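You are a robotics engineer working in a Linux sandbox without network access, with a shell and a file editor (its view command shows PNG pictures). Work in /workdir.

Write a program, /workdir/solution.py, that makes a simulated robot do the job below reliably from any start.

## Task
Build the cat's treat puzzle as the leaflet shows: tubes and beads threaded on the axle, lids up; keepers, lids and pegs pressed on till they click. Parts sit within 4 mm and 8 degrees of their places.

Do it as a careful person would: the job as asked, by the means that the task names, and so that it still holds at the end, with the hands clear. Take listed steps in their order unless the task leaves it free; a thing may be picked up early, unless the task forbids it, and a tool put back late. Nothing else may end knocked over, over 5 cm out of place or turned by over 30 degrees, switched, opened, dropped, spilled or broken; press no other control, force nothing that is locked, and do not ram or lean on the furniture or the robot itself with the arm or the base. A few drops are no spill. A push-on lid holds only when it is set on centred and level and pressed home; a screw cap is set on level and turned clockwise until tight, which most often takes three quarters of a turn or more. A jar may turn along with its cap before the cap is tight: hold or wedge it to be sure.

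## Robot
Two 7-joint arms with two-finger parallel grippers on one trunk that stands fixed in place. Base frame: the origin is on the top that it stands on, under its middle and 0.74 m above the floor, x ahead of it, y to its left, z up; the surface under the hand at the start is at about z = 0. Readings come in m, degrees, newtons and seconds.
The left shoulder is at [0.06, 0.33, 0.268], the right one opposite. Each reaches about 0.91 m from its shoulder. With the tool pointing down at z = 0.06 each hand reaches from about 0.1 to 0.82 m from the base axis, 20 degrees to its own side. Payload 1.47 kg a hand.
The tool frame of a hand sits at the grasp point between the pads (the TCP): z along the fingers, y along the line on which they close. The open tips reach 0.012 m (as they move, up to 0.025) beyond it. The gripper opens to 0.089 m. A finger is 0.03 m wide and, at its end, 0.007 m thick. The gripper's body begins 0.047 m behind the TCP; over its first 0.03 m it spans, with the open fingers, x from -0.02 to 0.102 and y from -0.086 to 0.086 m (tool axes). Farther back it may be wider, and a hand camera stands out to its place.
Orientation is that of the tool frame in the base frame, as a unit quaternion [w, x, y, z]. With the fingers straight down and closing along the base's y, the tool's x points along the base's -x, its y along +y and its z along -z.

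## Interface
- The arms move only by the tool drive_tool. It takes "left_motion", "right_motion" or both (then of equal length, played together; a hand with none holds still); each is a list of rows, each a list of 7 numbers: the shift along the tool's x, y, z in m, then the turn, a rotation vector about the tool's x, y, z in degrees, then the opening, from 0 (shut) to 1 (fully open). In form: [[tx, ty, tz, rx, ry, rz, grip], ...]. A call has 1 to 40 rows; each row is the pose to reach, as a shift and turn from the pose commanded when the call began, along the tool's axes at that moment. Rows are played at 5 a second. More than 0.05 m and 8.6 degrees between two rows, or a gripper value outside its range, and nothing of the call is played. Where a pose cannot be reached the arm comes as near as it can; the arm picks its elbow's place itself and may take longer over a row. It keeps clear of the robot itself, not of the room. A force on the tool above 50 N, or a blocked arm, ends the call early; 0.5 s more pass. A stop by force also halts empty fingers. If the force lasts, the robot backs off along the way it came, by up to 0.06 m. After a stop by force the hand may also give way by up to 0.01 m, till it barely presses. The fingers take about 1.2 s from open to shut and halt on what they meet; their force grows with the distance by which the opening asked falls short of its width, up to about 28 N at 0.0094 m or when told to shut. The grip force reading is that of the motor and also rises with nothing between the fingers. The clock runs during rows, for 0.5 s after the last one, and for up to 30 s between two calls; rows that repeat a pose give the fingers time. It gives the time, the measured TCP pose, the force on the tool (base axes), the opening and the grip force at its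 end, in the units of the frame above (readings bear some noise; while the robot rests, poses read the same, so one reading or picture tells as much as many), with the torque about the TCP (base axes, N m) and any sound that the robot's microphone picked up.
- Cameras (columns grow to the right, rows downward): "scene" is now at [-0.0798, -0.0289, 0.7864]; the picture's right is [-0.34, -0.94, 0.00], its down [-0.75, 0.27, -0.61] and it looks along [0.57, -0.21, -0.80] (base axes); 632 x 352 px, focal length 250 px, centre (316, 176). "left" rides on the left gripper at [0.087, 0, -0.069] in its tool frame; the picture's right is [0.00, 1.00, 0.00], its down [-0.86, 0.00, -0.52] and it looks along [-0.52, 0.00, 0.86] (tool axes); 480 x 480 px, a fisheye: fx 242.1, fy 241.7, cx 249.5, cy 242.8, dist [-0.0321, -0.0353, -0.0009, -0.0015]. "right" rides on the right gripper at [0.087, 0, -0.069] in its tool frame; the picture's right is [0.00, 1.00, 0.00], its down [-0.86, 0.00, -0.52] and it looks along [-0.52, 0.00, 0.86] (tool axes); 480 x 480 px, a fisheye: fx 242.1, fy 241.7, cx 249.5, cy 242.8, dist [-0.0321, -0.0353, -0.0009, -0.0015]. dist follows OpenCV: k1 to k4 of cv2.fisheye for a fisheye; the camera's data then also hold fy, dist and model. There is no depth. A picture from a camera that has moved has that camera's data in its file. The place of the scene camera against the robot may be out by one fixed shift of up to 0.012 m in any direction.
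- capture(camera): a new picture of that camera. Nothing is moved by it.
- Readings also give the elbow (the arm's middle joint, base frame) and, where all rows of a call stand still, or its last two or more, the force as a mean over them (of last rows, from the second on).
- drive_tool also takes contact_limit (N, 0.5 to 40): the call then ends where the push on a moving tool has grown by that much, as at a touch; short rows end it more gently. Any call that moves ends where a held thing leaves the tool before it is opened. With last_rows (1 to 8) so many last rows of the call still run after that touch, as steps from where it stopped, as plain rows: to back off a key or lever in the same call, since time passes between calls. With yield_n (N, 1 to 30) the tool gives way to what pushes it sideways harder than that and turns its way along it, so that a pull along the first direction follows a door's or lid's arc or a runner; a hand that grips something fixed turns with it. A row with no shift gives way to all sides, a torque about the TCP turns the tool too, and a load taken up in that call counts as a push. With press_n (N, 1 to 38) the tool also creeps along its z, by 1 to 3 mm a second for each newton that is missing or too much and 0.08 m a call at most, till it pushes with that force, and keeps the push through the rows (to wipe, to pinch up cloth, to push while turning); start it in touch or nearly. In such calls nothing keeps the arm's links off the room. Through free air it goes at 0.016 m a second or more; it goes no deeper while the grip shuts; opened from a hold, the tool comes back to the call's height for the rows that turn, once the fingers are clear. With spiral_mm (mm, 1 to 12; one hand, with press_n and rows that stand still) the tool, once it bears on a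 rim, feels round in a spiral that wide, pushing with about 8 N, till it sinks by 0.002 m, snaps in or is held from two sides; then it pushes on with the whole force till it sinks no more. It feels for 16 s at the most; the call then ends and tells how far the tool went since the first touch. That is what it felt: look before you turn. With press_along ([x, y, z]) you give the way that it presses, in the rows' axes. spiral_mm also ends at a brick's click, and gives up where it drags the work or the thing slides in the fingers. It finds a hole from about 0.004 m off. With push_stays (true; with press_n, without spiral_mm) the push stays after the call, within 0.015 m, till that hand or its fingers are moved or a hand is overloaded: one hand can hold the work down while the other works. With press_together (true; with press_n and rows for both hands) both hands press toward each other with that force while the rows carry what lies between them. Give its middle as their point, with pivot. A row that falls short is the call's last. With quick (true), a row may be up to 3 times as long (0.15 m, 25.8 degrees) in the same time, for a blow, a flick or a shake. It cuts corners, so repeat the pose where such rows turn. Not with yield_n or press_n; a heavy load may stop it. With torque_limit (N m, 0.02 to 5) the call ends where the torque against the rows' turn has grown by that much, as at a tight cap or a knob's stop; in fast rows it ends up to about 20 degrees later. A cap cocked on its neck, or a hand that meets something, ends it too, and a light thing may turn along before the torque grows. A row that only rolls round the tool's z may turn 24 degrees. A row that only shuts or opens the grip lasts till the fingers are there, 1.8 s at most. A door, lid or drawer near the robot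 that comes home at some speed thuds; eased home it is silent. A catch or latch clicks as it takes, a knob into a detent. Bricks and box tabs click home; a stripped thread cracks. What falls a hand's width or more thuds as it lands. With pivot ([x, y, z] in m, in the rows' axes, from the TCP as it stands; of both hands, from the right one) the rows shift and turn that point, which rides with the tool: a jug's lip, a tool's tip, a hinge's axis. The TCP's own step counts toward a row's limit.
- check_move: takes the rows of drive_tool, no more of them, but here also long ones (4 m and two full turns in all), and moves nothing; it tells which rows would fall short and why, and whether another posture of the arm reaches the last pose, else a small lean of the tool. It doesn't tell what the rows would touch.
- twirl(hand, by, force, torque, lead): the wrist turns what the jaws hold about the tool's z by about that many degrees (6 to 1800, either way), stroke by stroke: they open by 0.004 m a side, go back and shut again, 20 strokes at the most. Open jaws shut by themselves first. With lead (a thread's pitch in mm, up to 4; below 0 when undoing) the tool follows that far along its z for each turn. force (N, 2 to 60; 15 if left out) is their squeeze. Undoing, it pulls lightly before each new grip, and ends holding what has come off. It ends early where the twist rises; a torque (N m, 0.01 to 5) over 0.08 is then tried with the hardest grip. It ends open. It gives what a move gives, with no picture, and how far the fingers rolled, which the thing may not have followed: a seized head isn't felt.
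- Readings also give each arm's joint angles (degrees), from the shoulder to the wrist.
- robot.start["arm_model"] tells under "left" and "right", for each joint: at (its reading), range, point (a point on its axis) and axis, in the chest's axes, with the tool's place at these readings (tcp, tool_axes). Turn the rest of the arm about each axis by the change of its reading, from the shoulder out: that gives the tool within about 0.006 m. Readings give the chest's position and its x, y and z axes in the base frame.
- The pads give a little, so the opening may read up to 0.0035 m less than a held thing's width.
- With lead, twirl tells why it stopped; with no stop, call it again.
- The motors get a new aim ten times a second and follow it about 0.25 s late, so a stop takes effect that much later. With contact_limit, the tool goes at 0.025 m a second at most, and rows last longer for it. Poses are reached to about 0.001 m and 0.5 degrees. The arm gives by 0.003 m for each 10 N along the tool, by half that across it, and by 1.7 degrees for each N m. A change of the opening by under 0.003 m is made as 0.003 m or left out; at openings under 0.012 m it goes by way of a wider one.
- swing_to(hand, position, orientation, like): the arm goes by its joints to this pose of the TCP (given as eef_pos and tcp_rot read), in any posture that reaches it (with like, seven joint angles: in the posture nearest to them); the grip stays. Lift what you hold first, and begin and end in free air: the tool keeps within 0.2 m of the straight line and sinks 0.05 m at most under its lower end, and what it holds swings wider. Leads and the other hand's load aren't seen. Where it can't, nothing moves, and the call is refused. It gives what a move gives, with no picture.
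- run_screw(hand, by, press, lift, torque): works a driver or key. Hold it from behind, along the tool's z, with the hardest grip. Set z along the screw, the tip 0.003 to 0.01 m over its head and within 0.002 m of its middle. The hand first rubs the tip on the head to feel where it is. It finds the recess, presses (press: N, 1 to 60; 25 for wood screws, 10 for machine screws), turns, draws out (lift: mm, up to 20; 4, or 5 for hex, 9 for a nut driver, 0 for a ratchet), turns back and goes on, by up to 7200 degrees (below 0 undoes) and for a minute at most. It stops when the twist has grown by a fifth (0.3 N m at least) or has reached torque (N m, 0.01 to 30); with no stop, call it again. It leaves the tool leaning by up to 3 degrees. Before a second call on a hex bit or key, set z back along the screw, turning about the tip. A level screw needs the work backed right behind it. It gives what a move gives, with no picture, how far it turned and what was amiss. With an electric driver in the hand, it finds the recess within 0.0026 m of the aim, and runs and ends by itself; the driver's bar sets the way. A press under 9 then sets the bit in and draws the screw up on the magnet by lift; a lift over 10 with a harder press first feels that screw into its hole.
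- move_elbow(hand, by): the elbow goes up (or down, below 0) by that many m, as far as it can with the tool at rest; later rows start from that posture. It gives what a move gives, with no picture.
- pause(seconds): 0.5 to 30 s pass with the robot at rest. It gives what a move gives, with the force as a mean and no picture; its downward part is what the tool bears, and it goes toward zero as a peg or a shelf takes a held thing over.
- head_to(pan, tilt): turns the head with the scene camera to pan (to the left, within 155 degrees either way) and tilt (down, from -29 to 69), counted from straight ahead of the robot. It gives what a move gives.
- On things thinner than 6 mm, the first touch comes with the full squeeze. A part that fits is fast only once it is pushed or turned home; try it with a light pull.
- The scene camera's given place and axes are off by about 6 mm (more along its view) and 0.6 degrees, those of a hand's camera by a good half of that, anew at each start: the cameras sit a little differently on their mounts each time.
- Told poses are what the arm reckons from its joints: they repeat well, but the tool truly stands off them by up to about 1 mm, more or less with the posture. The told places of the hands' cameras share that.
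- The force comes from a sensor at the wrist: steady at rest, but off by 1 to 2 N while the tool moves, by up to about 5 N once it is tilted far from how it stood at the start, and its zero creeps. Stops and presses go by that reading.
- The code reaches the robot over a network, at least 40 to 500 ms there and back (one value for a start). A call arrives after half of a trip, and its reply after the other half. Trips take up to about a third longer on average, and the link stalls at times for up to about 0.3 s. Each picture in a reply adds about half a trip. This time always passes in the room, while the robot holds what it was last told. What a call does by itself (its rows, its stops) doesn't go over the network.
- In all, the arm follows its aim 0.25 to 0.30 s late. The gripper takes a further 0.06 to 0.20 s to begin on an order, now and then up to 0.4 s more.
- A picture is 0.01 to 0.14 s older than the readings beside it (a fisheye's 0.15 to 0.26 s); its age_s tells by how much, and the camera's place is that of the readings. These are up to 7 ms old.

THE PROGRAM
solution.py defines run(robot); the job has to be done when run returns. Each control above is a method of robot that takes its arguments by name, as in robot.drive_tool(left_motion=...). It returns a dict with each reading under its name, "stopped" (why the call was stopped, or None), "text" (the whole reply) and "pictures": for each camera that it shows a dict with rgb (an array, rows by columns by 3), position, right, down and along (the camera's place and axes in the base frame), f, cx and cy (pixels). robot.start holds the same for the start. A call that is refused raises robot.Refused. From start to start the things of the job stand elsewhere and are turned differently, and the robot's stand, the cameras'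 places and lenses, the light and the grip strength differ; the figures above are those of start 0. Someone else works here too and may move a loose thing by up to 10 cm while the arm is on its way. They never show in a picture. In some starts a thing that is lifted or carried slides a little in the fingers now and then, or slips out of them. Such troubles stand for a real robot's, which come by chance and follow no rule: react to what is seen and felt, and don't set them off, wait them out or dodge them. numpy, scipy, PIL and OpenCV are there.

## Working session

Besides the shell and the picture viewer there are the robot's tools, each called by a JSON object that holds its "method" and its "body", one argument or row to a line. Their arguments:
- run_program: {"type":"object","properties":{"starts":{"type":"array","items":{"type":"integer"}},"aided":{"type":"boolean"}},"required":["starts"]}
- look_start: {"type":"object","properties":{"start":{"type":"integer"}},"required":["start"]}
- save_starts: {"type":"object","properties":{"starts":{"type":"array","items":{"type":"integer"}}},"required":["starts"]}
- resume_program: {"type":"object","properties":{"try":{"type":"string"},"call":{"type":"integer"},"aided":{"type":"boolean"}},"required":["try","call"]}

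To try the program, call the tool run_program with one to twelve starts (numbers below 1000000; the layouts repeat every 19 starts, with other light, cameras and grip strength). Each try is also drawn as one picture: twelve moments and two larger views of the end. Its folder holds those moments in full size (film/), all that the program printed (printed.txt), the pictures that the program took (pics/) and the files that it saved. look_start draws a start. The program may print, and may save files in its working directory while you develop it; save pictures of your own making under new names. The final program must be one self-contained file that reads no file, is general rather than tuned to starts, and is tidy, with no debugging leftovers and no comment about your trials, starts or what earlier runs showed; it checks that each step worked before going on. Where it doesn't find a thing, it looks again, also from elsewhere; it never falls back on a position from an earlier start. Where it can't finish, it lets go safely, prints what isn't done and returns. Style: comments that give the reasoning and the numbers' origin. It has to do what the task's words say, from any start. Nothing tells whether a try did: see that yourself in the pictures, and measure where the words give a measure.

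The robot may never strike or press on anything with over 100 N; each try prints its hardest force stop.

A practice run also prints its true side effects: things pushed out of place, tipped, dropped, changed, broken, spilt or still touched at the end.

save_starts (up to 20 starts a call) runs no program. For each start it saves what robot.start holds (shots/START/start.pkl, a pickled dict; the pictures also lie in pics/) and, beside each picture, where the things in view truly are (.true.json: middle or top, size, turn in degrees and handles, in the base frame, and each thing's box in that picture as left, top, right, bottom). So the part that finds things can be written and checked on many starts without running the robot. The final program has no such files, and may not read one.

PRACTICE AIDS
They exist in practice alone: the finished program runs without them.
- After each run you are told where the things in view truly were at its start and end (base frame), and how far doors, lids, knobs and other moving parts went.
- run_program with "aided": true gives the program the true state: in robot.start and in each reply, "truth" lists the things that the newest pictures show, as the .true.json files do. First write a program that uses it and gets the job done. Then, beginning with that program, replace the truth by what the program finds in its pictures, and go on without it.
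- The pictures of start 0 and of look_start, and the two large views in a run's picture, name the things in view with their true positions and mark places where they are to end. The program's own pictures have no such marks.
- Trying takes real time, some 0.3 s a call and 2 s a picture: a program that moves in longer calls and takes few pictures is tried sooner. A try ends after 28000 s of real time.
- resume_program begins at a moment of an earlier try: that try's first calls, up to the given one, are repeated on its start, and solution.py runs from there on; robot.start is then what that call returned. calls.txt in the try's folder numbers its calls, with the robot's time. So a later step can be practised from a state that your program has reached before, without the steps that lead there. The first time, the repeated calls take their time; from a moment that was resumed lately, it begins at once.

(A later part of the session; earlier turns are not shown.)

```bash
cd /workdir; cut -c1-200 runs/004_start0/printed.txt | head -8; cat > dev/mont.py <<'E'
import pickle,sys,cv2,numpy as np
def load(p): return pickle.load(open(p,'rb'))
def mont(paths,out,cols=3,scale=1.3,crop=None):
    ims=[]
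    for p in paths:
        im=load(p)['pic']['rgb'][:,:,::-1].copy() if p.endswith('.pkl') else cv2.imread(p)
        if crop: im=im[crop[1]:crop[3],crop[0]:crop[2]]
        im=cv2.resize(im,None,fx=scale,fy=scale,interpolation=cv2.INTER_CUBIC)
        cv2.putText(im,p.split('/')[-1][:-4],(5,20),0,0.6,(0,255,255),2); ims.append(im)
    H=max(i.shape[0] for i in ims); W=max(i.shape[1] for i in ims)
    ims=[cv2.copyMakeBorder(i,0,H-i.shape[0],0,W-i.shape[1],0) for i in ims]
    while len(ims)%cols: ims.append(ims[0]*0)
    cv2.imwrite(out,np.vstack([np.hstack(ims[i:i+cols]) for i in range(0,len(ims),cols)]))
E
python3 -c "
import sys; sys.path.insert(0,'dev')
from mont import *
d='runs/004_start0/'
mont([d+n+'.pkl' for n in 'r0 upr_top upr_in upr_out bead2 peg'.split()],'v/a.png')
mont([d+n+'.pkl' for n in 'base0 base1 l0 tube1 tube2 axle'.split()],'v/b.png')
"
```

```text
swing left [0.45 0.12 0.28] [0.4497, 0.1206, 0.2804] J [21.5, -7.0, 6.4, 115.9, 0.9, 70.9, 27.6] None
swing right [ 0.47 -0.45  0.28] [0.4703, -0.45, 0.2802] J [-16.7, -9.6, 0.4, 118.6, -0.1, 71.1, -16.2] None
move right [ 0.5248 -0.57    0.1904] err [-0.6  0.3 -0.6] [ 0.2 -0.1  0. ] F [0.1, 0.0, -0.1] w 0.0887 J [-21.3, 2.1, -8.7, 127.1, 18.5, 34.6, -43.7] None []
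move right [ 0.4962 -0.64    0.2038] err [-0.  -0.5 -0. ] [-0.1 -0.1 -0.1] F [0.2, 0.5, 0.1] w 0.0887 J [-23.8, 13.8, -12.8, 104.1, 3.4, 62.3, -37.7] None []
move right [ 0.49   -0.6254  0.1949] err [1.  0.5 0.1] [-0.1  0.3  0.1] F [0.0, 0.6, 0.2] w 0.0887 J [-26.1, 8.3, -5.3, 114.1, -10.0, 53.0, -115.8] None []
move right [ 0.49   -0.6546  0.1949] err [-0.2 14.1 -0.1] [  0.2  -0.1 -85.6] F [0.2, 0.0, -0.2] w 0.0887 J [-97.3, 98.3, 119.1, 108.4, -89.8, 110.0, -175.5] None []
move right [ 0.6  -0.55  0.22] err [-110.1  -90.1  -24.8] [  15.6    0.7 -174.9] F [0.1, 0.0, -0.1] w 0.0887 J [-97.3, 98.2, 119.1, 108.5, -89.8, 110.0, -175.4] None []
move right [ 0.631  -0.58    0.0792] err [-141.1  -60.1  116. ] [  15.6    0.7 -174.9] F [0.2, 0.1, -0.2] w 0.0887 J [-97.3, 98.2, 119.1, 108.5, -89.8, 110.0, -175.4] None []
```

View /workdir/v/a.png

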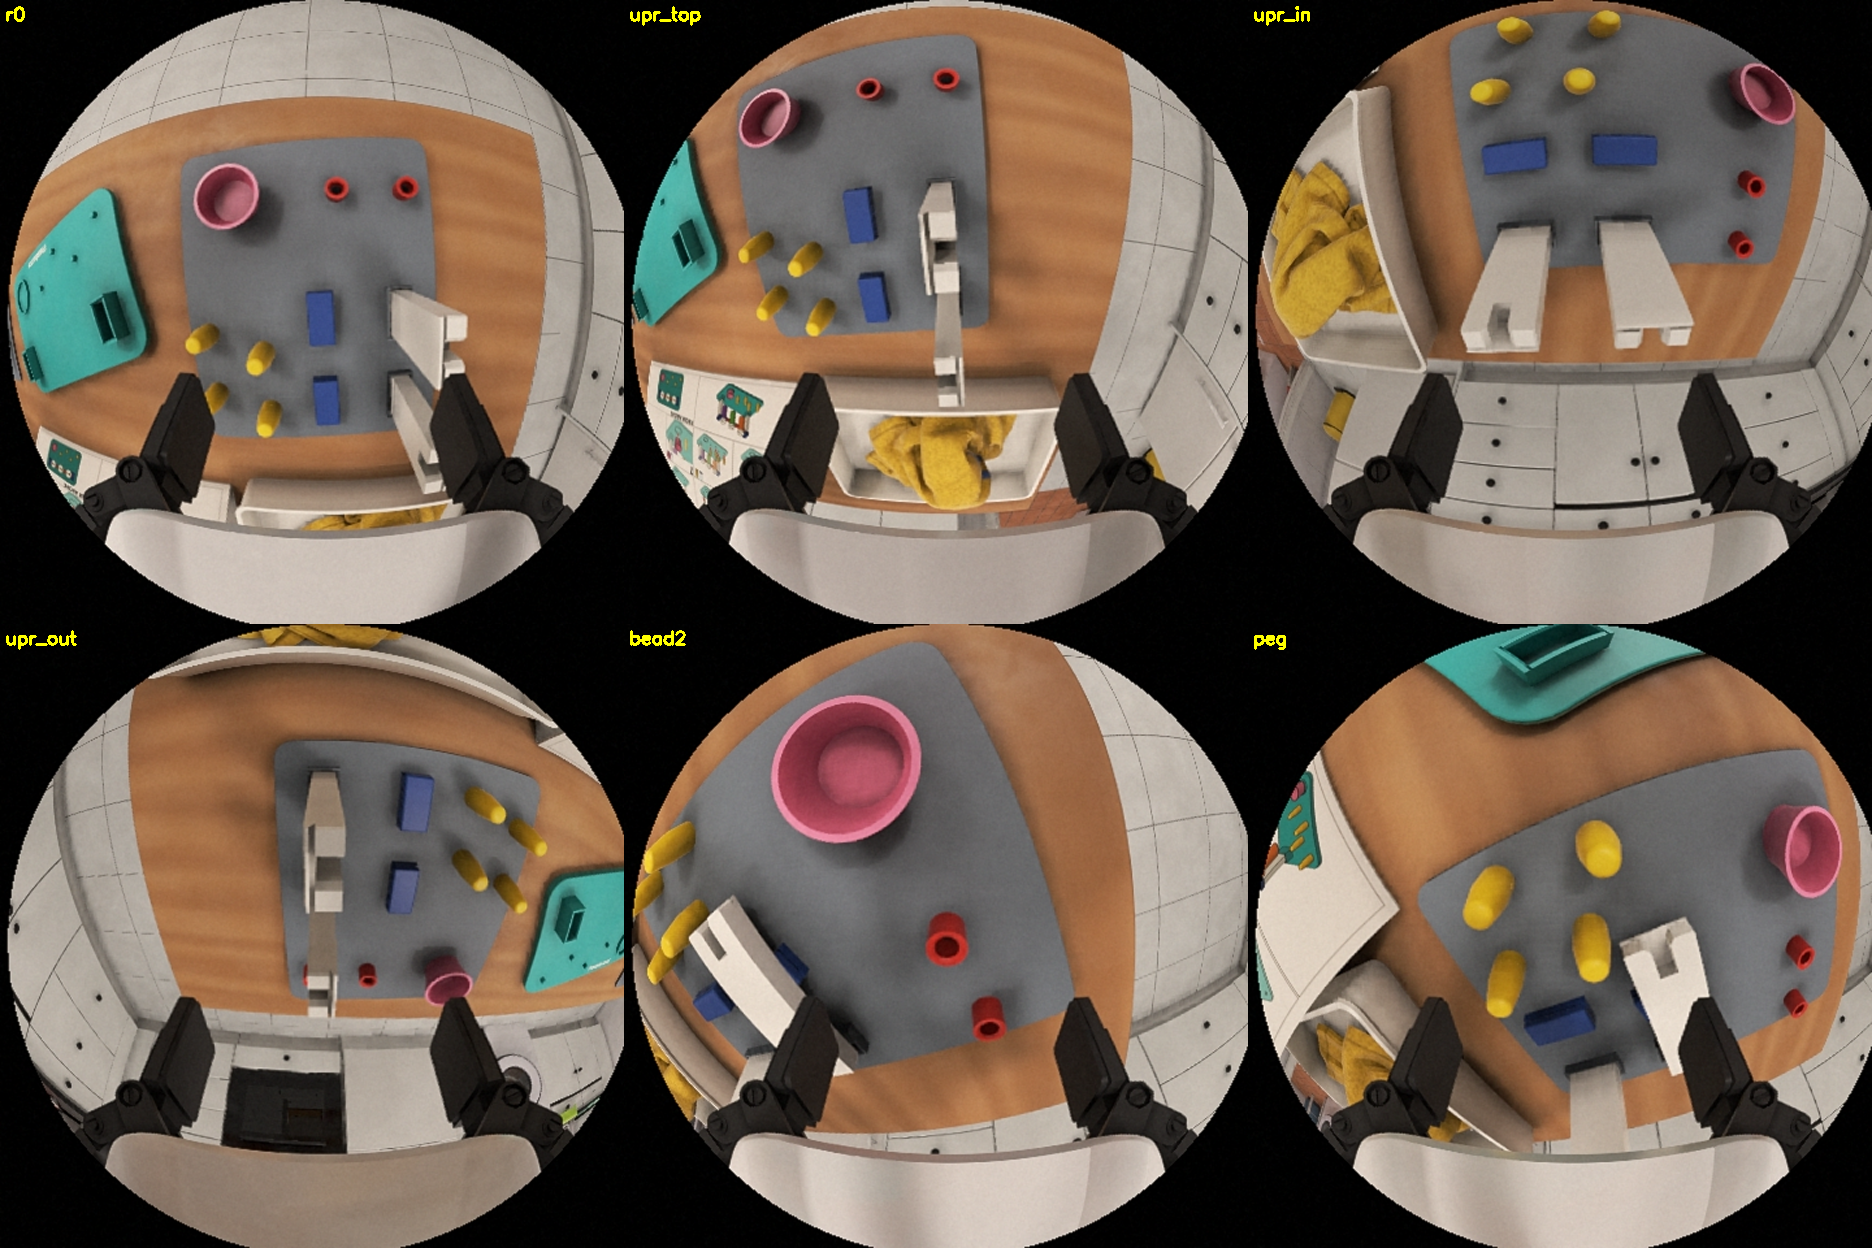

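View /workdir/v/b.png

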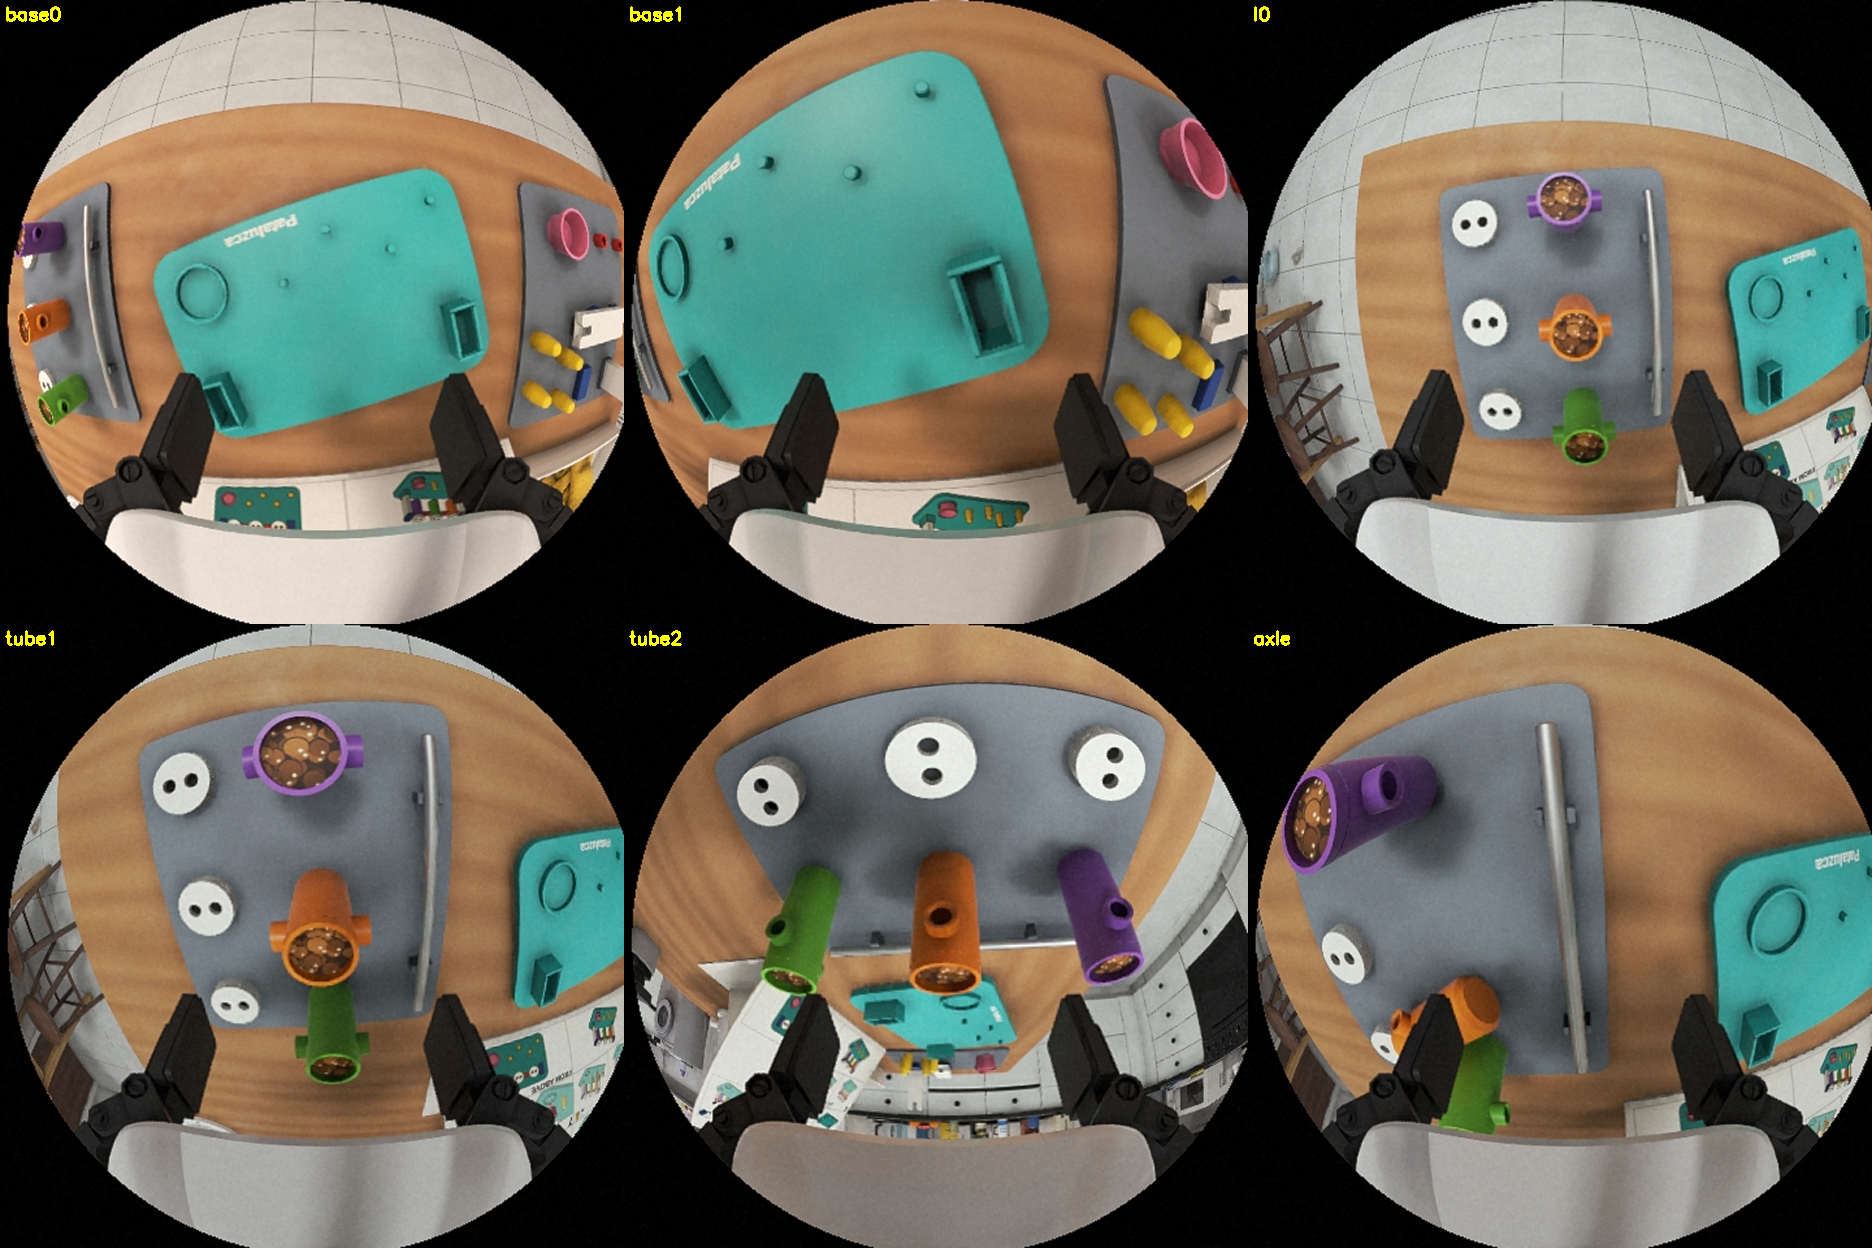

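```bash
cd /workdir/dev && cat > vis.py <<'E'
import numpy as np, cv2, pickle
from scipy.spatial.transform import Rotation as Rot
from scipy.optimize import least_squares
np.set_printoptions(precision=4,suppress=True,linewidth=170)
class View:
    def __init__(s,pic,cal=None):
        s.pic=pic; s.rgb=pic['rgb']; s.p0=np.array(pic['position'])
        R=np.array([pic['right'],pic['down'],pic['along']]).T; u,_,v=np.linalg.svd(R); s.R0=u@v
        s.f=np.array([pic['f'],pic.get('fy',pic['f'])]); s.c=np.array([pic['cx'],pic['cy']]); s.k=pic.get('dist')
        s.set(np.zeros(6) if cal is None else cal)
    def set(s,cal):
        s.p=s.p0+s.R0@cal[:3]; s.R=s.R0@Rot.from_rotvec(cal[3:6]).as_matrix(); return s
    def proj(s,P):
        X=(np.asarray(P,float)-s.p)@s.R
        if s.k is None: return X[...,:2]/X[...,2:]*s.f+s.c
        r=np.hypot(X[...,0],X[...,1])+1e-12; t=np.arctan2(r,X[...,2]); t2=t*t; k=s.k
        d=t*(1+t2*(k[0]+t2*(k[1]+t2*(k[2]+t2*k[3]))))
        return X[...,:2]*(d/r)[...,None]*s.f+s.c
    def ray(s,uv):
        x=(np.asarray(uv,float)-s.c)/s.f; d=np.hypot(x[...,0],x[...,1])+1e-12; t=d.copy(); k=s.k
        for _ in range(12):
            t2=t*t; t=d/(1+t2*(k[0]+t2*(k[1]+t2*(k[2]+t2*k[3]))))
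        return np.concatenate([x*(np.sin(t)/d)[...,None],np.cos(t)[...,None]],-1)@s.R.T
    def onz(s,uv,z):
        r=s.ray(uv); return s.p+r*((z-s.p[2])/r[...,2])[...,None]
    def plane(s,o,ex,ey,w,h,res):
        a,b=np.meshgrid(np.arange(-w/2,w/2,res),np.arange(-h/2,h/2,res))
        uv=s.proj(np.array(o)+a[...,None]*np.array(ex)+b[...,None]*np.array(ey)).astype(np.float32)
        return cv2.remap(s.rgb,uv[...,0],uv[...,1],cv2.INTER_CUBIC)
def load(p,cal=None): return View(pickle.load(open(p,'rb'))['pic'],cal)
def grid(im,w,h,res,step=0.005):
    im=im[:,:,::-1].copy(); o=im.copy()
    for k in range(-int(w/2/step),int(w/2/step)+1):
        x=int(round((k*step+w/2)/res)); cv2.line(o,(x,0),(x,im.shape[0]),(255,255,0) if k else (0,0,255),1)
        if k%2==0: cv2.putText(im,str(int(round(k*step*1000))),(x+2,12),0,0.4,(0,0,255),1); cv2.putText(o,str(int(round(k*step*1000))),(x+2,12),0,0.4,(0,0,255),1)
    for k in range(-int(h/2/step),int(h/2/step)+1):
        y=int(round((k*step+h/2)/res)); cv2.line(o,(0,y),(im.shape[1],y),(255,255,0) if k else (0,0,255),1)
        if k%2==0: cv2.putText(im,str(int(round(k*step*1000))),(2,y-2),0,0.4,(0,0,255),1); cv2.putText(o,str(int(round(k*step*1000))),(2,y-2),0,0.4,(0,0,255),1)
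    return cv2.addWeighted(im,0.7,o,0.3,0)
def ba(views,verbose=True):
    sift=cv2.SIFT_create(contrastThreshold=0.015); F=[]
    for v in views:
        g=cv2.cvtColor(v.rgb,cv2.COLOR_RGB2GRAY); m=np.zeros(g.shape,np.uint8); cv2.circle(m,(int(v.c[0]),int(v.c[1])),225,255,-1); m[385:]=0; m[280:,:185]=0; m[280:,315:]=0
        k,d=sift.detectAndCompute(g,m); F.append((np.array([x.pt for x in k])-0.25,d))
    M=[]
    def res(cal,M):
        for v in views: v.set(cal)
        out=[]
        for i,j,a,b in M:
            ra,rb=views[i].ray(a),views[j].ray(b); t=views[j].p-views[i].p
            na=np.cross(t,rb); nb=np.cross(t,ra); e=(na*ra).sum(1)
            out.append(242*e/np.sqrt((na**2).sum(1)+(nb**2).sum(1)))
        return out
    for i in range(len(views)):
        for j in range(i):
            mm=[m for m,n in cv2.BFMatcher().knnMatch(F[i][1],F[j][1],k=2) if m.distance<0.7*n.distance]
            if len(mm)>3: M.append((i,j,F[i][0][[m.queryIdx for m in mm]],F[j][0][[m.trainIdx for m in mm]]))
    cal=np.zeros(6)
    for thr in(10,3,1.2):
        K=[(i,j,a[abs(r)<thr],b[abs(r)<thr]) for (i,j,a,b),r in zip(M,res(cal,M))]
        s=least_squares(lambda c:np.concatenate(res(c,K)+[c[:3]/0.01,c[3:]/0.02]),cal,loss='soft_l1',f_scale=0.3,x_scale=0.001); cal=s.x
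        if verbose: print(len(s.fun),cal[:3]*1000,np.degrees(cal[3:]),np.median(abs(s.fun)),np.sqrt(np.diag(np.linalg.inv(s.jac.T@s.jac)))*0.3*np.r_[1000,1000,1000,57,57,57])
    for v in views: v.set(cal)
    return cal
E
python3 - <<'E'
from vis import *
d='../runs/004_start0/'
R=[load(d+n+'.pkl') for n in 'r0 upr_top upr_in upr_out bead2 peg base0 base1 base2'.split()]
cr=ba(R)
L=[load(d+n+'.pkl') for n in 'l0 tube1 tube2 lid axle'.split()]
cl=ba(L)
np.save('cal0.npy',np.array([cl,cr]))
E
```

```text
125 [ 0.6642  4.7512 -2.4062] [ 0.4166  0.2032 -0.0408] 0.7045014747080384 [0.453  0.6824 0.5909 0.082  0.0712 0.0642]
93 [ 0.5037  4.676  -1.8023] [0.4274 0.2674 0.0289] 0.42990265722046844 [0.4306 0.6637 0.559  0.0779 0.0701 0.0616]
75 [ 0.9472  3.7639 -1.3481] [0.3697 0.1675 0.043 ] 0.2340005716651354 [0.4208 0.6381 0.584  0.0783 0.0651 0.0616]
99 [-3.5662  6.953   0.8168] [-0.0941  0.5621  0.1966] 0.7558094045832949 [0.4833 1.3111 0.6845 0.2235 0.0732 0.167 ]
81 [-2.5591  7.3914  1.6667] [-0.0443  0.5529 -0.2017] 0.4094342588516277 [0.4475 1.2943 0.7449 0.2193 0.0637 0.1347]
62 [-2.299   6.2963  1.871 ] [-0.3468  0.5072 -0.2439] 0.26986811974038405 [0.4469 1.2693 0.7652 0.1918 0.0625 0.1078]
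```

```bash
cd /workdir/dev && python3 - <<'E'
from vis import *
d='../runs/004_start0/'
cl,cr=np.load('cal0.npy')
a=np.radians(108); ex=np.array([np.cos(a),np.sin(a),0]); ey=np.array([np.sin(a),-np.cos(a),0])
ims=[]
for n in('base0','base1','base2'):
    v=load(d+n+'.pkl',cr)
    ims.append(grid(v.plane([0.542,-0.225,0.014],ex,ey,0.32,0.22,0.00035),0.32,0.22,0.00035,0.01))
cv2.imwrite('../v/a.png',np.vstack([np.hstack(ims[:2]),np.hstack([ims[2],ims[2]*0])]))
E
```

```text
(no output)
```

View /workdir/v/a.png

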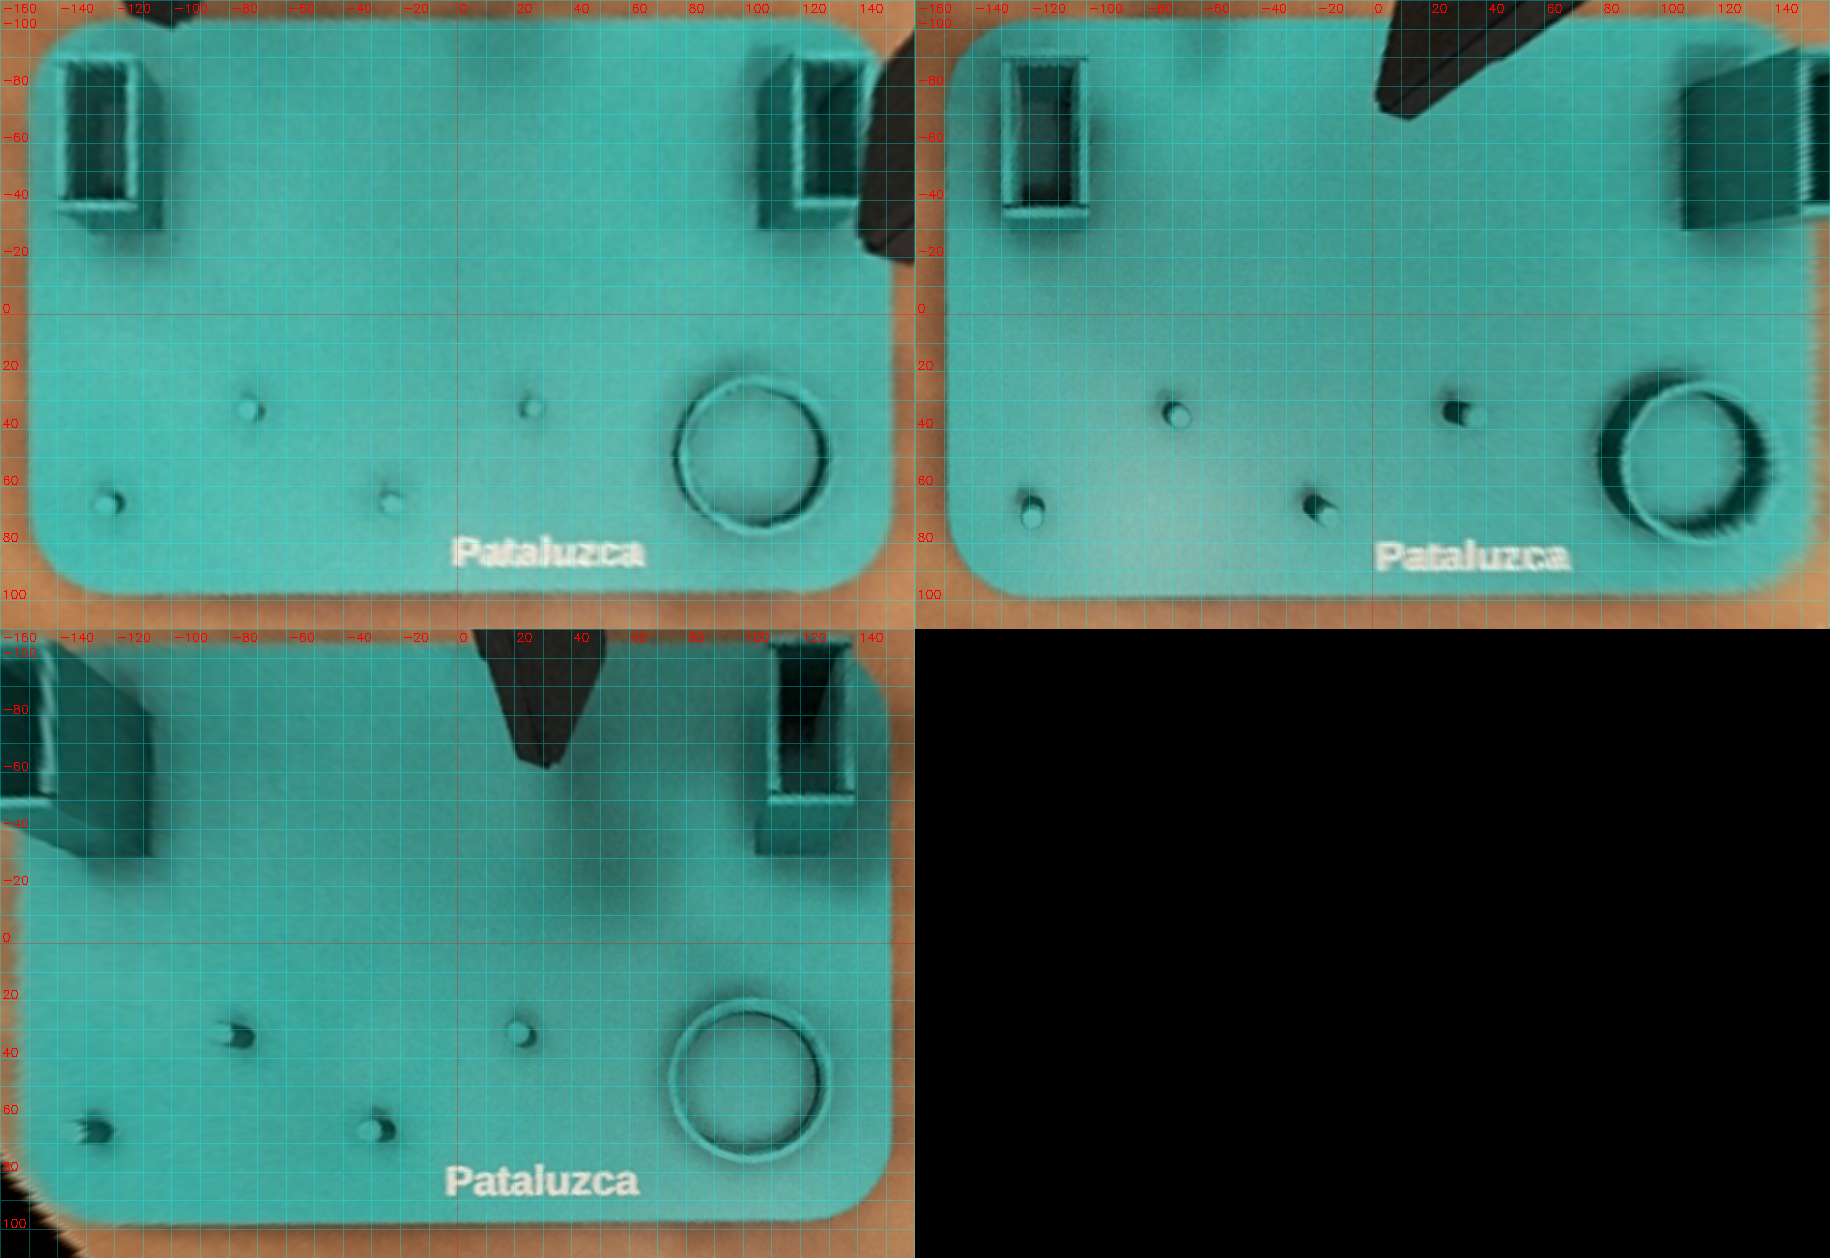

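```bash
cd /workdir/dev && cat > core.py <<'E'
import numpy as np
import cv2
from scipy.optimize import least_squares
from scipy.spatial import ConvexHull
from scipy.spatial.transform import Rotation

MM = 0.001
X, Y, Z = np.eye(3)


# ---------------------------------------------------------------- geometry

def turn(axis, degrees):
    return Rotation.from_rotvec(np.asarray(axis) * np.radians(degrees)).as_matrix()


def nearest_rotation(m):
    u, _, v = np.linalg.svd(m)
    return u @ v


def wrap(degrees, period=360.0):
    return (degrees + period / 2) % period - period / 2


def unit(v):
    return v / np.linalg.norm(v, axis=-1, keepdims=True)


class Pose:
    """A rigid placement. a * b composes two; a * points places points."""

    def __init__(self, p=(0, 0, 0), R=np.eye(3)):
        self.p, self.R = np.array(p, float), np.array(R, float)

    def __mul__(self, other):
        if isinstance(other, Pose):
            return Pose(self.p + self.R @ other.p, self.R @ other.R)
        return np.asarray(other, float) @ self.R.T + self.p

    def inverse(self):
        return Pose(-self.R.T @ self.p, self.R.T)

    def shifted(self, by):
        return Pose(self.p + by, self.R)

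    def nudged(self, six):
        """Shifted and turned (rotation vector, radians) in its own axes."""
        return self * Pose(six[:3], Rotation.from_rotvec(six[3:]).as_matrix())

    @property
    def yaw(self):
        return np.degrees(np.arctan2(self.R[1, 0], self.R[0, 0]))

    @property
    def tilt(self):
        return np.degrees(np.arccos(np.clip(self.R[2, 2], -1, 1)))


def standing(p, yaw=0.0):
    return Pose(p, turn(Z, yaw))


class Solid:
    """A convex piece of a part, from its corner points in mm."""

    def __init__(self, corners):
        self.corners = np.array(corners, float) * MM
        hull = ConvexHull(self.corners)
        self.faces = hull.equations
        self.planes = np.unique(self.faces.round(7), axis=0)
        edges = [(i, j, *np.delete(hull.simplices[i], k))
                 for i, beside in enumerate(hull.neighbors) for k, j in enumerate(beside)
                 if i < j and self.faces[i, :3] @ self.faces[j, :3] < 0.99999]
        self.edges = np.array(edges)

    def rim(self, eye, spacing):
        """Points on the outline as seen from eye, and the way out of it at each."""
        facing = self.faces[:, :3] @ eye + self.faces[:, 3] > 0
        edges = self.edges[facing[self.edges[:, 0]] != facing[self.edges[:, 1]]]
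        a, b = self.corners[edges[:, 2]], self.corners[edges[:, 3]]
        out = unit(np.cross(a - eye, b - a))
        out *= np.sign(((a - self.corners.mean(0)) * out).sum(1))[:, None]
        length = np.linalg.norm(b - a, axis=1)
        end = np.cumsum(length)
        at = np.arange(spacing / 2, length.sum(), spacing)
        i = np.searchsorted(end, at)
        return b[i] + (a - b)[i] * ((end[i] - at) / length[i])[:, None], out[i]

    def blocks(self, eye, points, reach=np.inf):
        """Which lines of sight from eye through points meet the solid (reach 1: before the point)."""
        height = self.planes[:, :3] @ eye + self.planes[:, 3]
        rate = (points - eye) @ self.planes[:, :3].T + 1e-12
        t = -height / rate
        enter = np.where(rate < 0, t, 0).max(1, initial=0)
        leave = np.where(rate > 0, t, reach).min(1, initial=reach)
        return enter < leave


def box(x, y, z):
    return Solid([(a, b, c) for a in x for b in y for c in z])


def lathe(profile, axis=2, at=(0, 0, 0)):
    """A round solid from (place along the axis, radius) pairs."""
    a = np.radians(np.arange(0, 360, 10))
    rings = np.vstack([np.c_[r * np.cos(a), r * np.sin(a), np.full(len(a), h)] for h, r in profile])
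    return Solid(np.roll(rings, axis - 2, axis=1) + at)


def slab(length, width, radius, heights):
    """A plate with rounded corners."""
    a = np.radians(np.linspace(0, 90, 10))
    return Solid([(i * (length / 2 - radius + radius * c), j * (width / 2 - radius + radius * s), h)
                  for c, s in zip(np.cos(a), np.sin(a)) for i in (-1, 1) for j in (-1, 1) for h in heights])


# ---------------------------------------------------------------- pictures

class View:
    """A hand camera's fisheye picture. mount corrects the camera's told place."""

    def __init__(self, picture, mount):
        self.rgb = picture["rgb"].astype(np.float32)
        axes = np.array([picture["right"], picture["down"], picture["along"]]).T
        self.told = Pose(picture["position"], nearest_rotation(axes))
        self.focal = np.array([picture["f"], picture["fy"]])
        self.centre = np.array([picture["cx"], picture["cy"]])
        self.lens = np.r_[picture["dist"][::-1], 1.0]
        self.mount = mount
        self.screens = []

    @property
    def eye(self):
        return self.told.nudged(self.mount)

    def project(self, points, eye=None):
        q = (eye or self.eye).inverse() * points
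        side = np.hypot(q[..., 0], q[..., 1]) + 1e-12
        angle = np.minimum(np.arctan2(side, q[..., 2]), 1.4)
        return q[..., :2] * (angle * np.polyval(self.lens, angle ** 2) / side)[..., None] * self.focal + self.centre

    def rays(self, pixels):
        q = (np.asarray(pixels, float) - self.centre) / self.focal
        bent = np.hypot(q[..., 0], q[..., 1]) + 1e-12
        angle = bent
        for _ in range(10):
            angle = bent / np.polyval(self.lens, np.minimum(angle, 1.4) ** 2)
        return np.concatenate([q * (np.sin(angle) / bent)[..., None], np.cos(angle)[..., None]], -1) @ self.eye.R.T

    def at_height(self, pixels, z):
        rays, eye = self.rays(pixels), self.eye.p
        return eye + rays * ((z - eye[2]) / np.minimum(rays[..., 2], -1e-3))[..., None]

    def sample(self, pixels):
        p = pixels.astype(np.float32).reshape(len(pixels), -1, 2)
        return cv2.remap(self.rgb, p[..., 0], p[..., 1], cv2.INTER_LINEAR).reshape(*pixels.shape[:-1], 3)

    def shows(self, points):
        """Which points lie inside the picture's circle and are not behind a screen such as the hand."""
        eye = self.eye
        pixels = self.project(points, eye)
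        shown = (np.linalg.norm(pixels - self.centre, axis=1) < 232) & (abs(pixels - 239.5) < 235).all(1)
        for solids, pose in self.screens:
            back = pose.inverse()
            for solid in solids:
                shown &= ~solid.blocks(back * eye.p, back * points, 1.0)
        return shown


def hsv(rgb):
    h = cv2.cvtColor(rgb.reshape(-1, 1, 3) / np.float32(255), cv2.COLOR_RGB2HSV).reshape(rgb.shape)
    return h[..., 0], h[..., 1], h[..., 2]


def ramp(x, low, high):
    return np.clip((x - low) / (high - low), 0, 1)


def tint(hue, spread, saturation):
    """A soft test for a colour: hue within spread degrees, saturated at least so much, not black."""
    def test(rgb):
        h, s, v = hsv(rgb)
        return (ramp(abs(wrap(h - hue)), spread + 5, spread - 5) * ramp(s, saturation - 0.08, saturation + 0.08)
                * ramp(v, 0.06, 0.14))
    return test


class Part:
    def __init__(self, name, solids, colour):
        self.name, self.solids, self.colour = name, solids, colour

    def outline(self, view, pose):
        """Points of the outline in the part's frame, their pixels and the outward normals there."""
        eye = pose.inverse() * view.eye.p
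        spacing = 2.5 * np.linalg.norm(eye - self.solids[0].corners.mean(0)) / view.focal[0]
        points, outs = [], []
        for solid in self.solids:
            p, out = solid.rim(eye, spacing)
            free = np.ones(len(p), bool)
            for other in self.solids:
                if other is not solid:
                    free &= ~other.blocks(eye, p + out * spacing * 0.4)
            points.append(p[free])
            outs.append(out[free])
        points, outs = np.vstack(points), np.vstack(outs)
        shown = view.shows(pose * points)
        points, outs = points[shown], outs[shown]
        pixels = view.project(pose * points)
        along = view.project(pose * (points + 1e-4 * unit(np.cross(points - eye, outs)))) - pixels
        normals = unit(along[:, ::-1] * (1, -1))
        normals *= np.sign(((view.project(pose * (points + 1e-4 * outs)) - pixels) * normals).sum(1))[:, None]
        return points, pixels, normals

    def edges(self, view, pose, reach):
        """Where the picture shows the outline, searched reach pixels to either side of the model's."""
        points, pixels, normals = self.outline(view, pose)
        if not len(points):
            return points, pixels, normals, 0
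        steps = np.arange(-reach - 4, reach + 4.1, 0.5)
        line = pixels[:, None] + normals[:, None] * steps[:, None]
        aside = normals[:, None, ::-1] * (0.8, -0.8)
        strip = (view.sample(line - aside) + view.sample(line) + view.sample(line + aside)) / 3
        window = np.lib.stride_tricks.sliding_window_view
        own = window(self.colour(strip), 17, axis=1)
        colours = window(strip, 17, axis=1)
        change = np.linalg.norm(colours[..., 5:8].mean(-1) - colours[..., 9:12].mean(-1), axis=-1)
        drop = own[..., 3:7].mean(-1) - own[..., 10:14].mean(-1)
        merit = drop * np.sqrt(change) * (1 - 0.4 * (steps[8:-8] / reach) ** 2)
        rows, best = np.arange(len(points)), merit.argmax(1)
        # Blur mixes the colours of both sides; the edge lies where the mix is even.
        profile = colours[rows, best]
        inner, outer = profile[..., 3:6].mean(-1), profile[..., 11:14].mean(-1)
        span = inner - outer
        share = ((profile[..., 5:12] - outer[..., None]) * span[..., None]).sum(1) / ((span ** 2).sum(1)[:, None] + 1)
        offset = steps[8:-8][best] + 0.5 * np.clip(share, -0.2, 1.2).sum(1) - 1.75
        seen = (drop[rows, best] > 0.3) & (np.linalg.norm(span, axis=1) > 12)
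        return points[seen], (pixels + normals * offset[:, None])[seen], normals[seen], len(points)


def misfit(view, eye, pose, edges):
    points, pixels, normals, _ = edges
    return ((view.project(pose * points, eye) - pixels) * normals).sum(1)
E
cat > vis.py <<'E'
from core import *
import pickle
np.set_printoptions(precision=4,suppress=True,linewidth=170)
def load(p,cal=None):
    d=pickle.load(open(p,'rb')); v=View(d['pic'],np.zeros(6) if cal is None else cal); v.state=d.get('state'); v.truth=d.get('truth'); return v
def plane(s,o,ex,ey,w,h,res):
    a,b=np.meshgrid(np.arange(-w/2,w/2,res),np.arange(-h/2,h/2,res))
    uv=s.project(np.array(o)+a[...,None]*np.array(ex)+b[...,None]*np.array(ey)).astype(np.float32)
    return cv2.remap(s.rgb,uv[...,0],uv[...,1],cv2.INTER_CUBIC).clip(0,255).astype(np.uint8)
def grid(im,w,h,res,step=0.005):
    im=im[:,:,::-1].copy(); o=im.copy()
    for k in range(-int(w/2/step),int(w/2/step)+1):
        x=int(round((k*step+w/2)/res)); cv2.line(o,(x,0),(x,im.shape[0]),(255,255,0) if k else (0,0,255),1)
        if k%2==0:
            for q in(im,o): cv2.putText(q,str(int(round(k*step*1000))),(x+2,12),0,0.4,(0,0,255),1)
    for k in range(-int(h/2/step),int(h/2/step)+1):
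        y=int(round((k*step+h/2)/res)); cv2.line(o,(0,y),(im.shape[1],y),(255,255,0) if k else (0,0,255),1)
        if k%2==0:
            for q in(im,o): cv2.putText(q,str(int(round(k*step*1000))),(2,y-2),0,0.4,(0,0,255),1)
    return cv2.addWeighted(im,0.7,o,0.3,0)
def tile(ims,cols,out=None):
    H=max(i.shape[0] for i in ims); W=max(i.shape[1] for i in ims)
    ims=[cv2.copyMakeBorder(i,0,H-i.shape[0],0,W-i.shape[1],0) for i in ims]
    while len(ims)%cols: ims.append(ims[0]*0)
    im=np.vstack([np.hstack(ims[i:i+cols]) for i in range(0,len(ims),cols)])
    if out: cv2.imwrite(out,im)
    return im
def overlay(v,items,size=600,edges=3,margin=12,label='',wire=False):
    px=np.vstack([p.outline(v,q)[1] for p,q in items]+[np.zeros((0,2))])
    if len(px)==0: px=np.array([[0,0],[479,479]])
    lo,hi=px.min(0)-margin,px.max(0)+margin; c=(lo+hi)/2; s=size/max(hi-lo)
    M=np.array([[s,0,size/2-s*c[0]],[0,s,size/2-s*c[1]]])
    im=cv2.warpAffine(v.rgb,M,(size,size),flags=cv2.INTER_CUBIC).clip(0,255).astype(np.uint8)[:,:,::-1].copy()
    T=lambda u:tuple(np.round((u*s+M[:,2])*8).astype(int))
    for p,q in items:
        for u in p.outline(v,q)[1]: cv2.circle(im,T(u),10,(255,0,255),-1,cv2.LINE_AA,3)
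        if edges:
            for u in p.edges(v,q,edges)[1]: cv2.circle(im,T(u),8,(0,255,0),-1,cv2.LINE_AA,3)
    cv2.putText(im,label,(5,18),0,0.55,(0,255,255),2)
    return im
def joint(obs,make,x0,sig,reaches=(8,4,2.5,2.5),verbose=True):
    """obs: list of (view,key); make(x)->(dict key->(part,pose), fn view->mount)"""
    x=np.array(x0,float); sig=np.array(sig,float)
    for reach in reaches:
        D,mt=make(x)
        for v,k in obs: v.mount=mt(v)
        E=[D[k][0].edges(v,D[k][1],reach) for v,k in obs]
        def res(u):
            D2,mt=make(x+u*sig); out=[]
            for (v,k),e in zip(obs,E):
                v.mount=mt(v); out.append(misfit(v,v.eye,D2[k][1],e))
            return np.concatenate(out+[u*0.3])
        s=least_squares(res,np.zeros(len(x)),loss='soft_l1',f_scale=0.3); r=res(s.x); x=x+s.x*sig
        if verbose: print(reach,len(r),sum(e[3] for e in E),'med',np.median(abs(r)).round(3))
    return x,np.sqrt(np.diag(np.linalg.inv(s.jac.T@s.jac)))*0.3*sig
E
python3 - <<'E'
from vis import *
d='../runs/004_start0/'
V=[load(d+n+'.pkl') for n in 'r0 upr_top upr_out peg base0 base1 base2'.split()]
TEAL=tint(175,22,0.2)
for th,rad in((10,30),(12,30),(14,30),(16,30),(12,25),(12,28),(12,32)):
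    BASE=Part('base',[slab(300,200,rad,(0,th))]+[box((s*116-11.5,s*116+11.5),(52-24,52+24),(10,41)) for s in(-1,1)],TEAL)
    mk=lambda x:({'b':(BASE,standing([x[0],x[1],x[2]],x[3]))},lambda v:x[4:10])
    x,s=joint([(v,'b') for v in V],mk,[.542,-.225,0,108,0,0,0,0,0,0],[.01,.01,.003,5]+[.01]*3+[.02]*3,verbose=False)
    D,_=mk(x); r=np.concatenate([misfit(v,v.eye,D['b'][1],BASE.edges(v,D['b'][1],2.5)) for v in V])
    print(th,rad,x[:4],x[4:7]*1000,np.degrees(x[7:]),np.median(abs(r)).round(3),np.mean(r).round(3))
    if (th,rad)==(12,30): tile([overlay(v,[D['b']]) for v in V[1:]],3,'../v/a.png')
E
```

```text
10 30 [  0.5394  -0.2227   0.0063 108.3066] [-0.548   3.0512 -1.6968] [ 0.2578  0.0594 -0.0555] 0.135 0.349
12 30 [  0.5393  -0.2221   0.0041 108.2962] [-1.1584  2.9682 -1.5715] [ 0.2389  0.0552 -0.0513] 0.14 0.325
14 30 [  0.5391  -0.2218   0.0022 108.3147] [-1.3657  3.3743 -1.5699] [ 0.2694  0.0243 -0.0746] 0.132 0.224
16 30 [  0.5382  -0.2225   0.0004 108.3059] [-0.7345  4.3291 -1.3778] [ 0.2998  0.0395 -0.0804] 0.124 0.127
12 25 [  0.5398  -0.221    0.0032 108.2974] [-2.2923  2.0973 -0.9816] [ 0.1812  0.0525 -0.0498] 0.172 0.347
12 28 [  0.5395  -0.2215   0.0036 108.3012] [-1.7023  2.5816 -1.286 ] [ 0.2111  0.0491 -0.0521] 0.169 0.326
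12 32 [  0.5394  -0.2227   0.0046 108.2836] [-0.5343  3.0946 -1.8542] [ 0.2443  0.0582 -0.0465] 0.171 0.351
```

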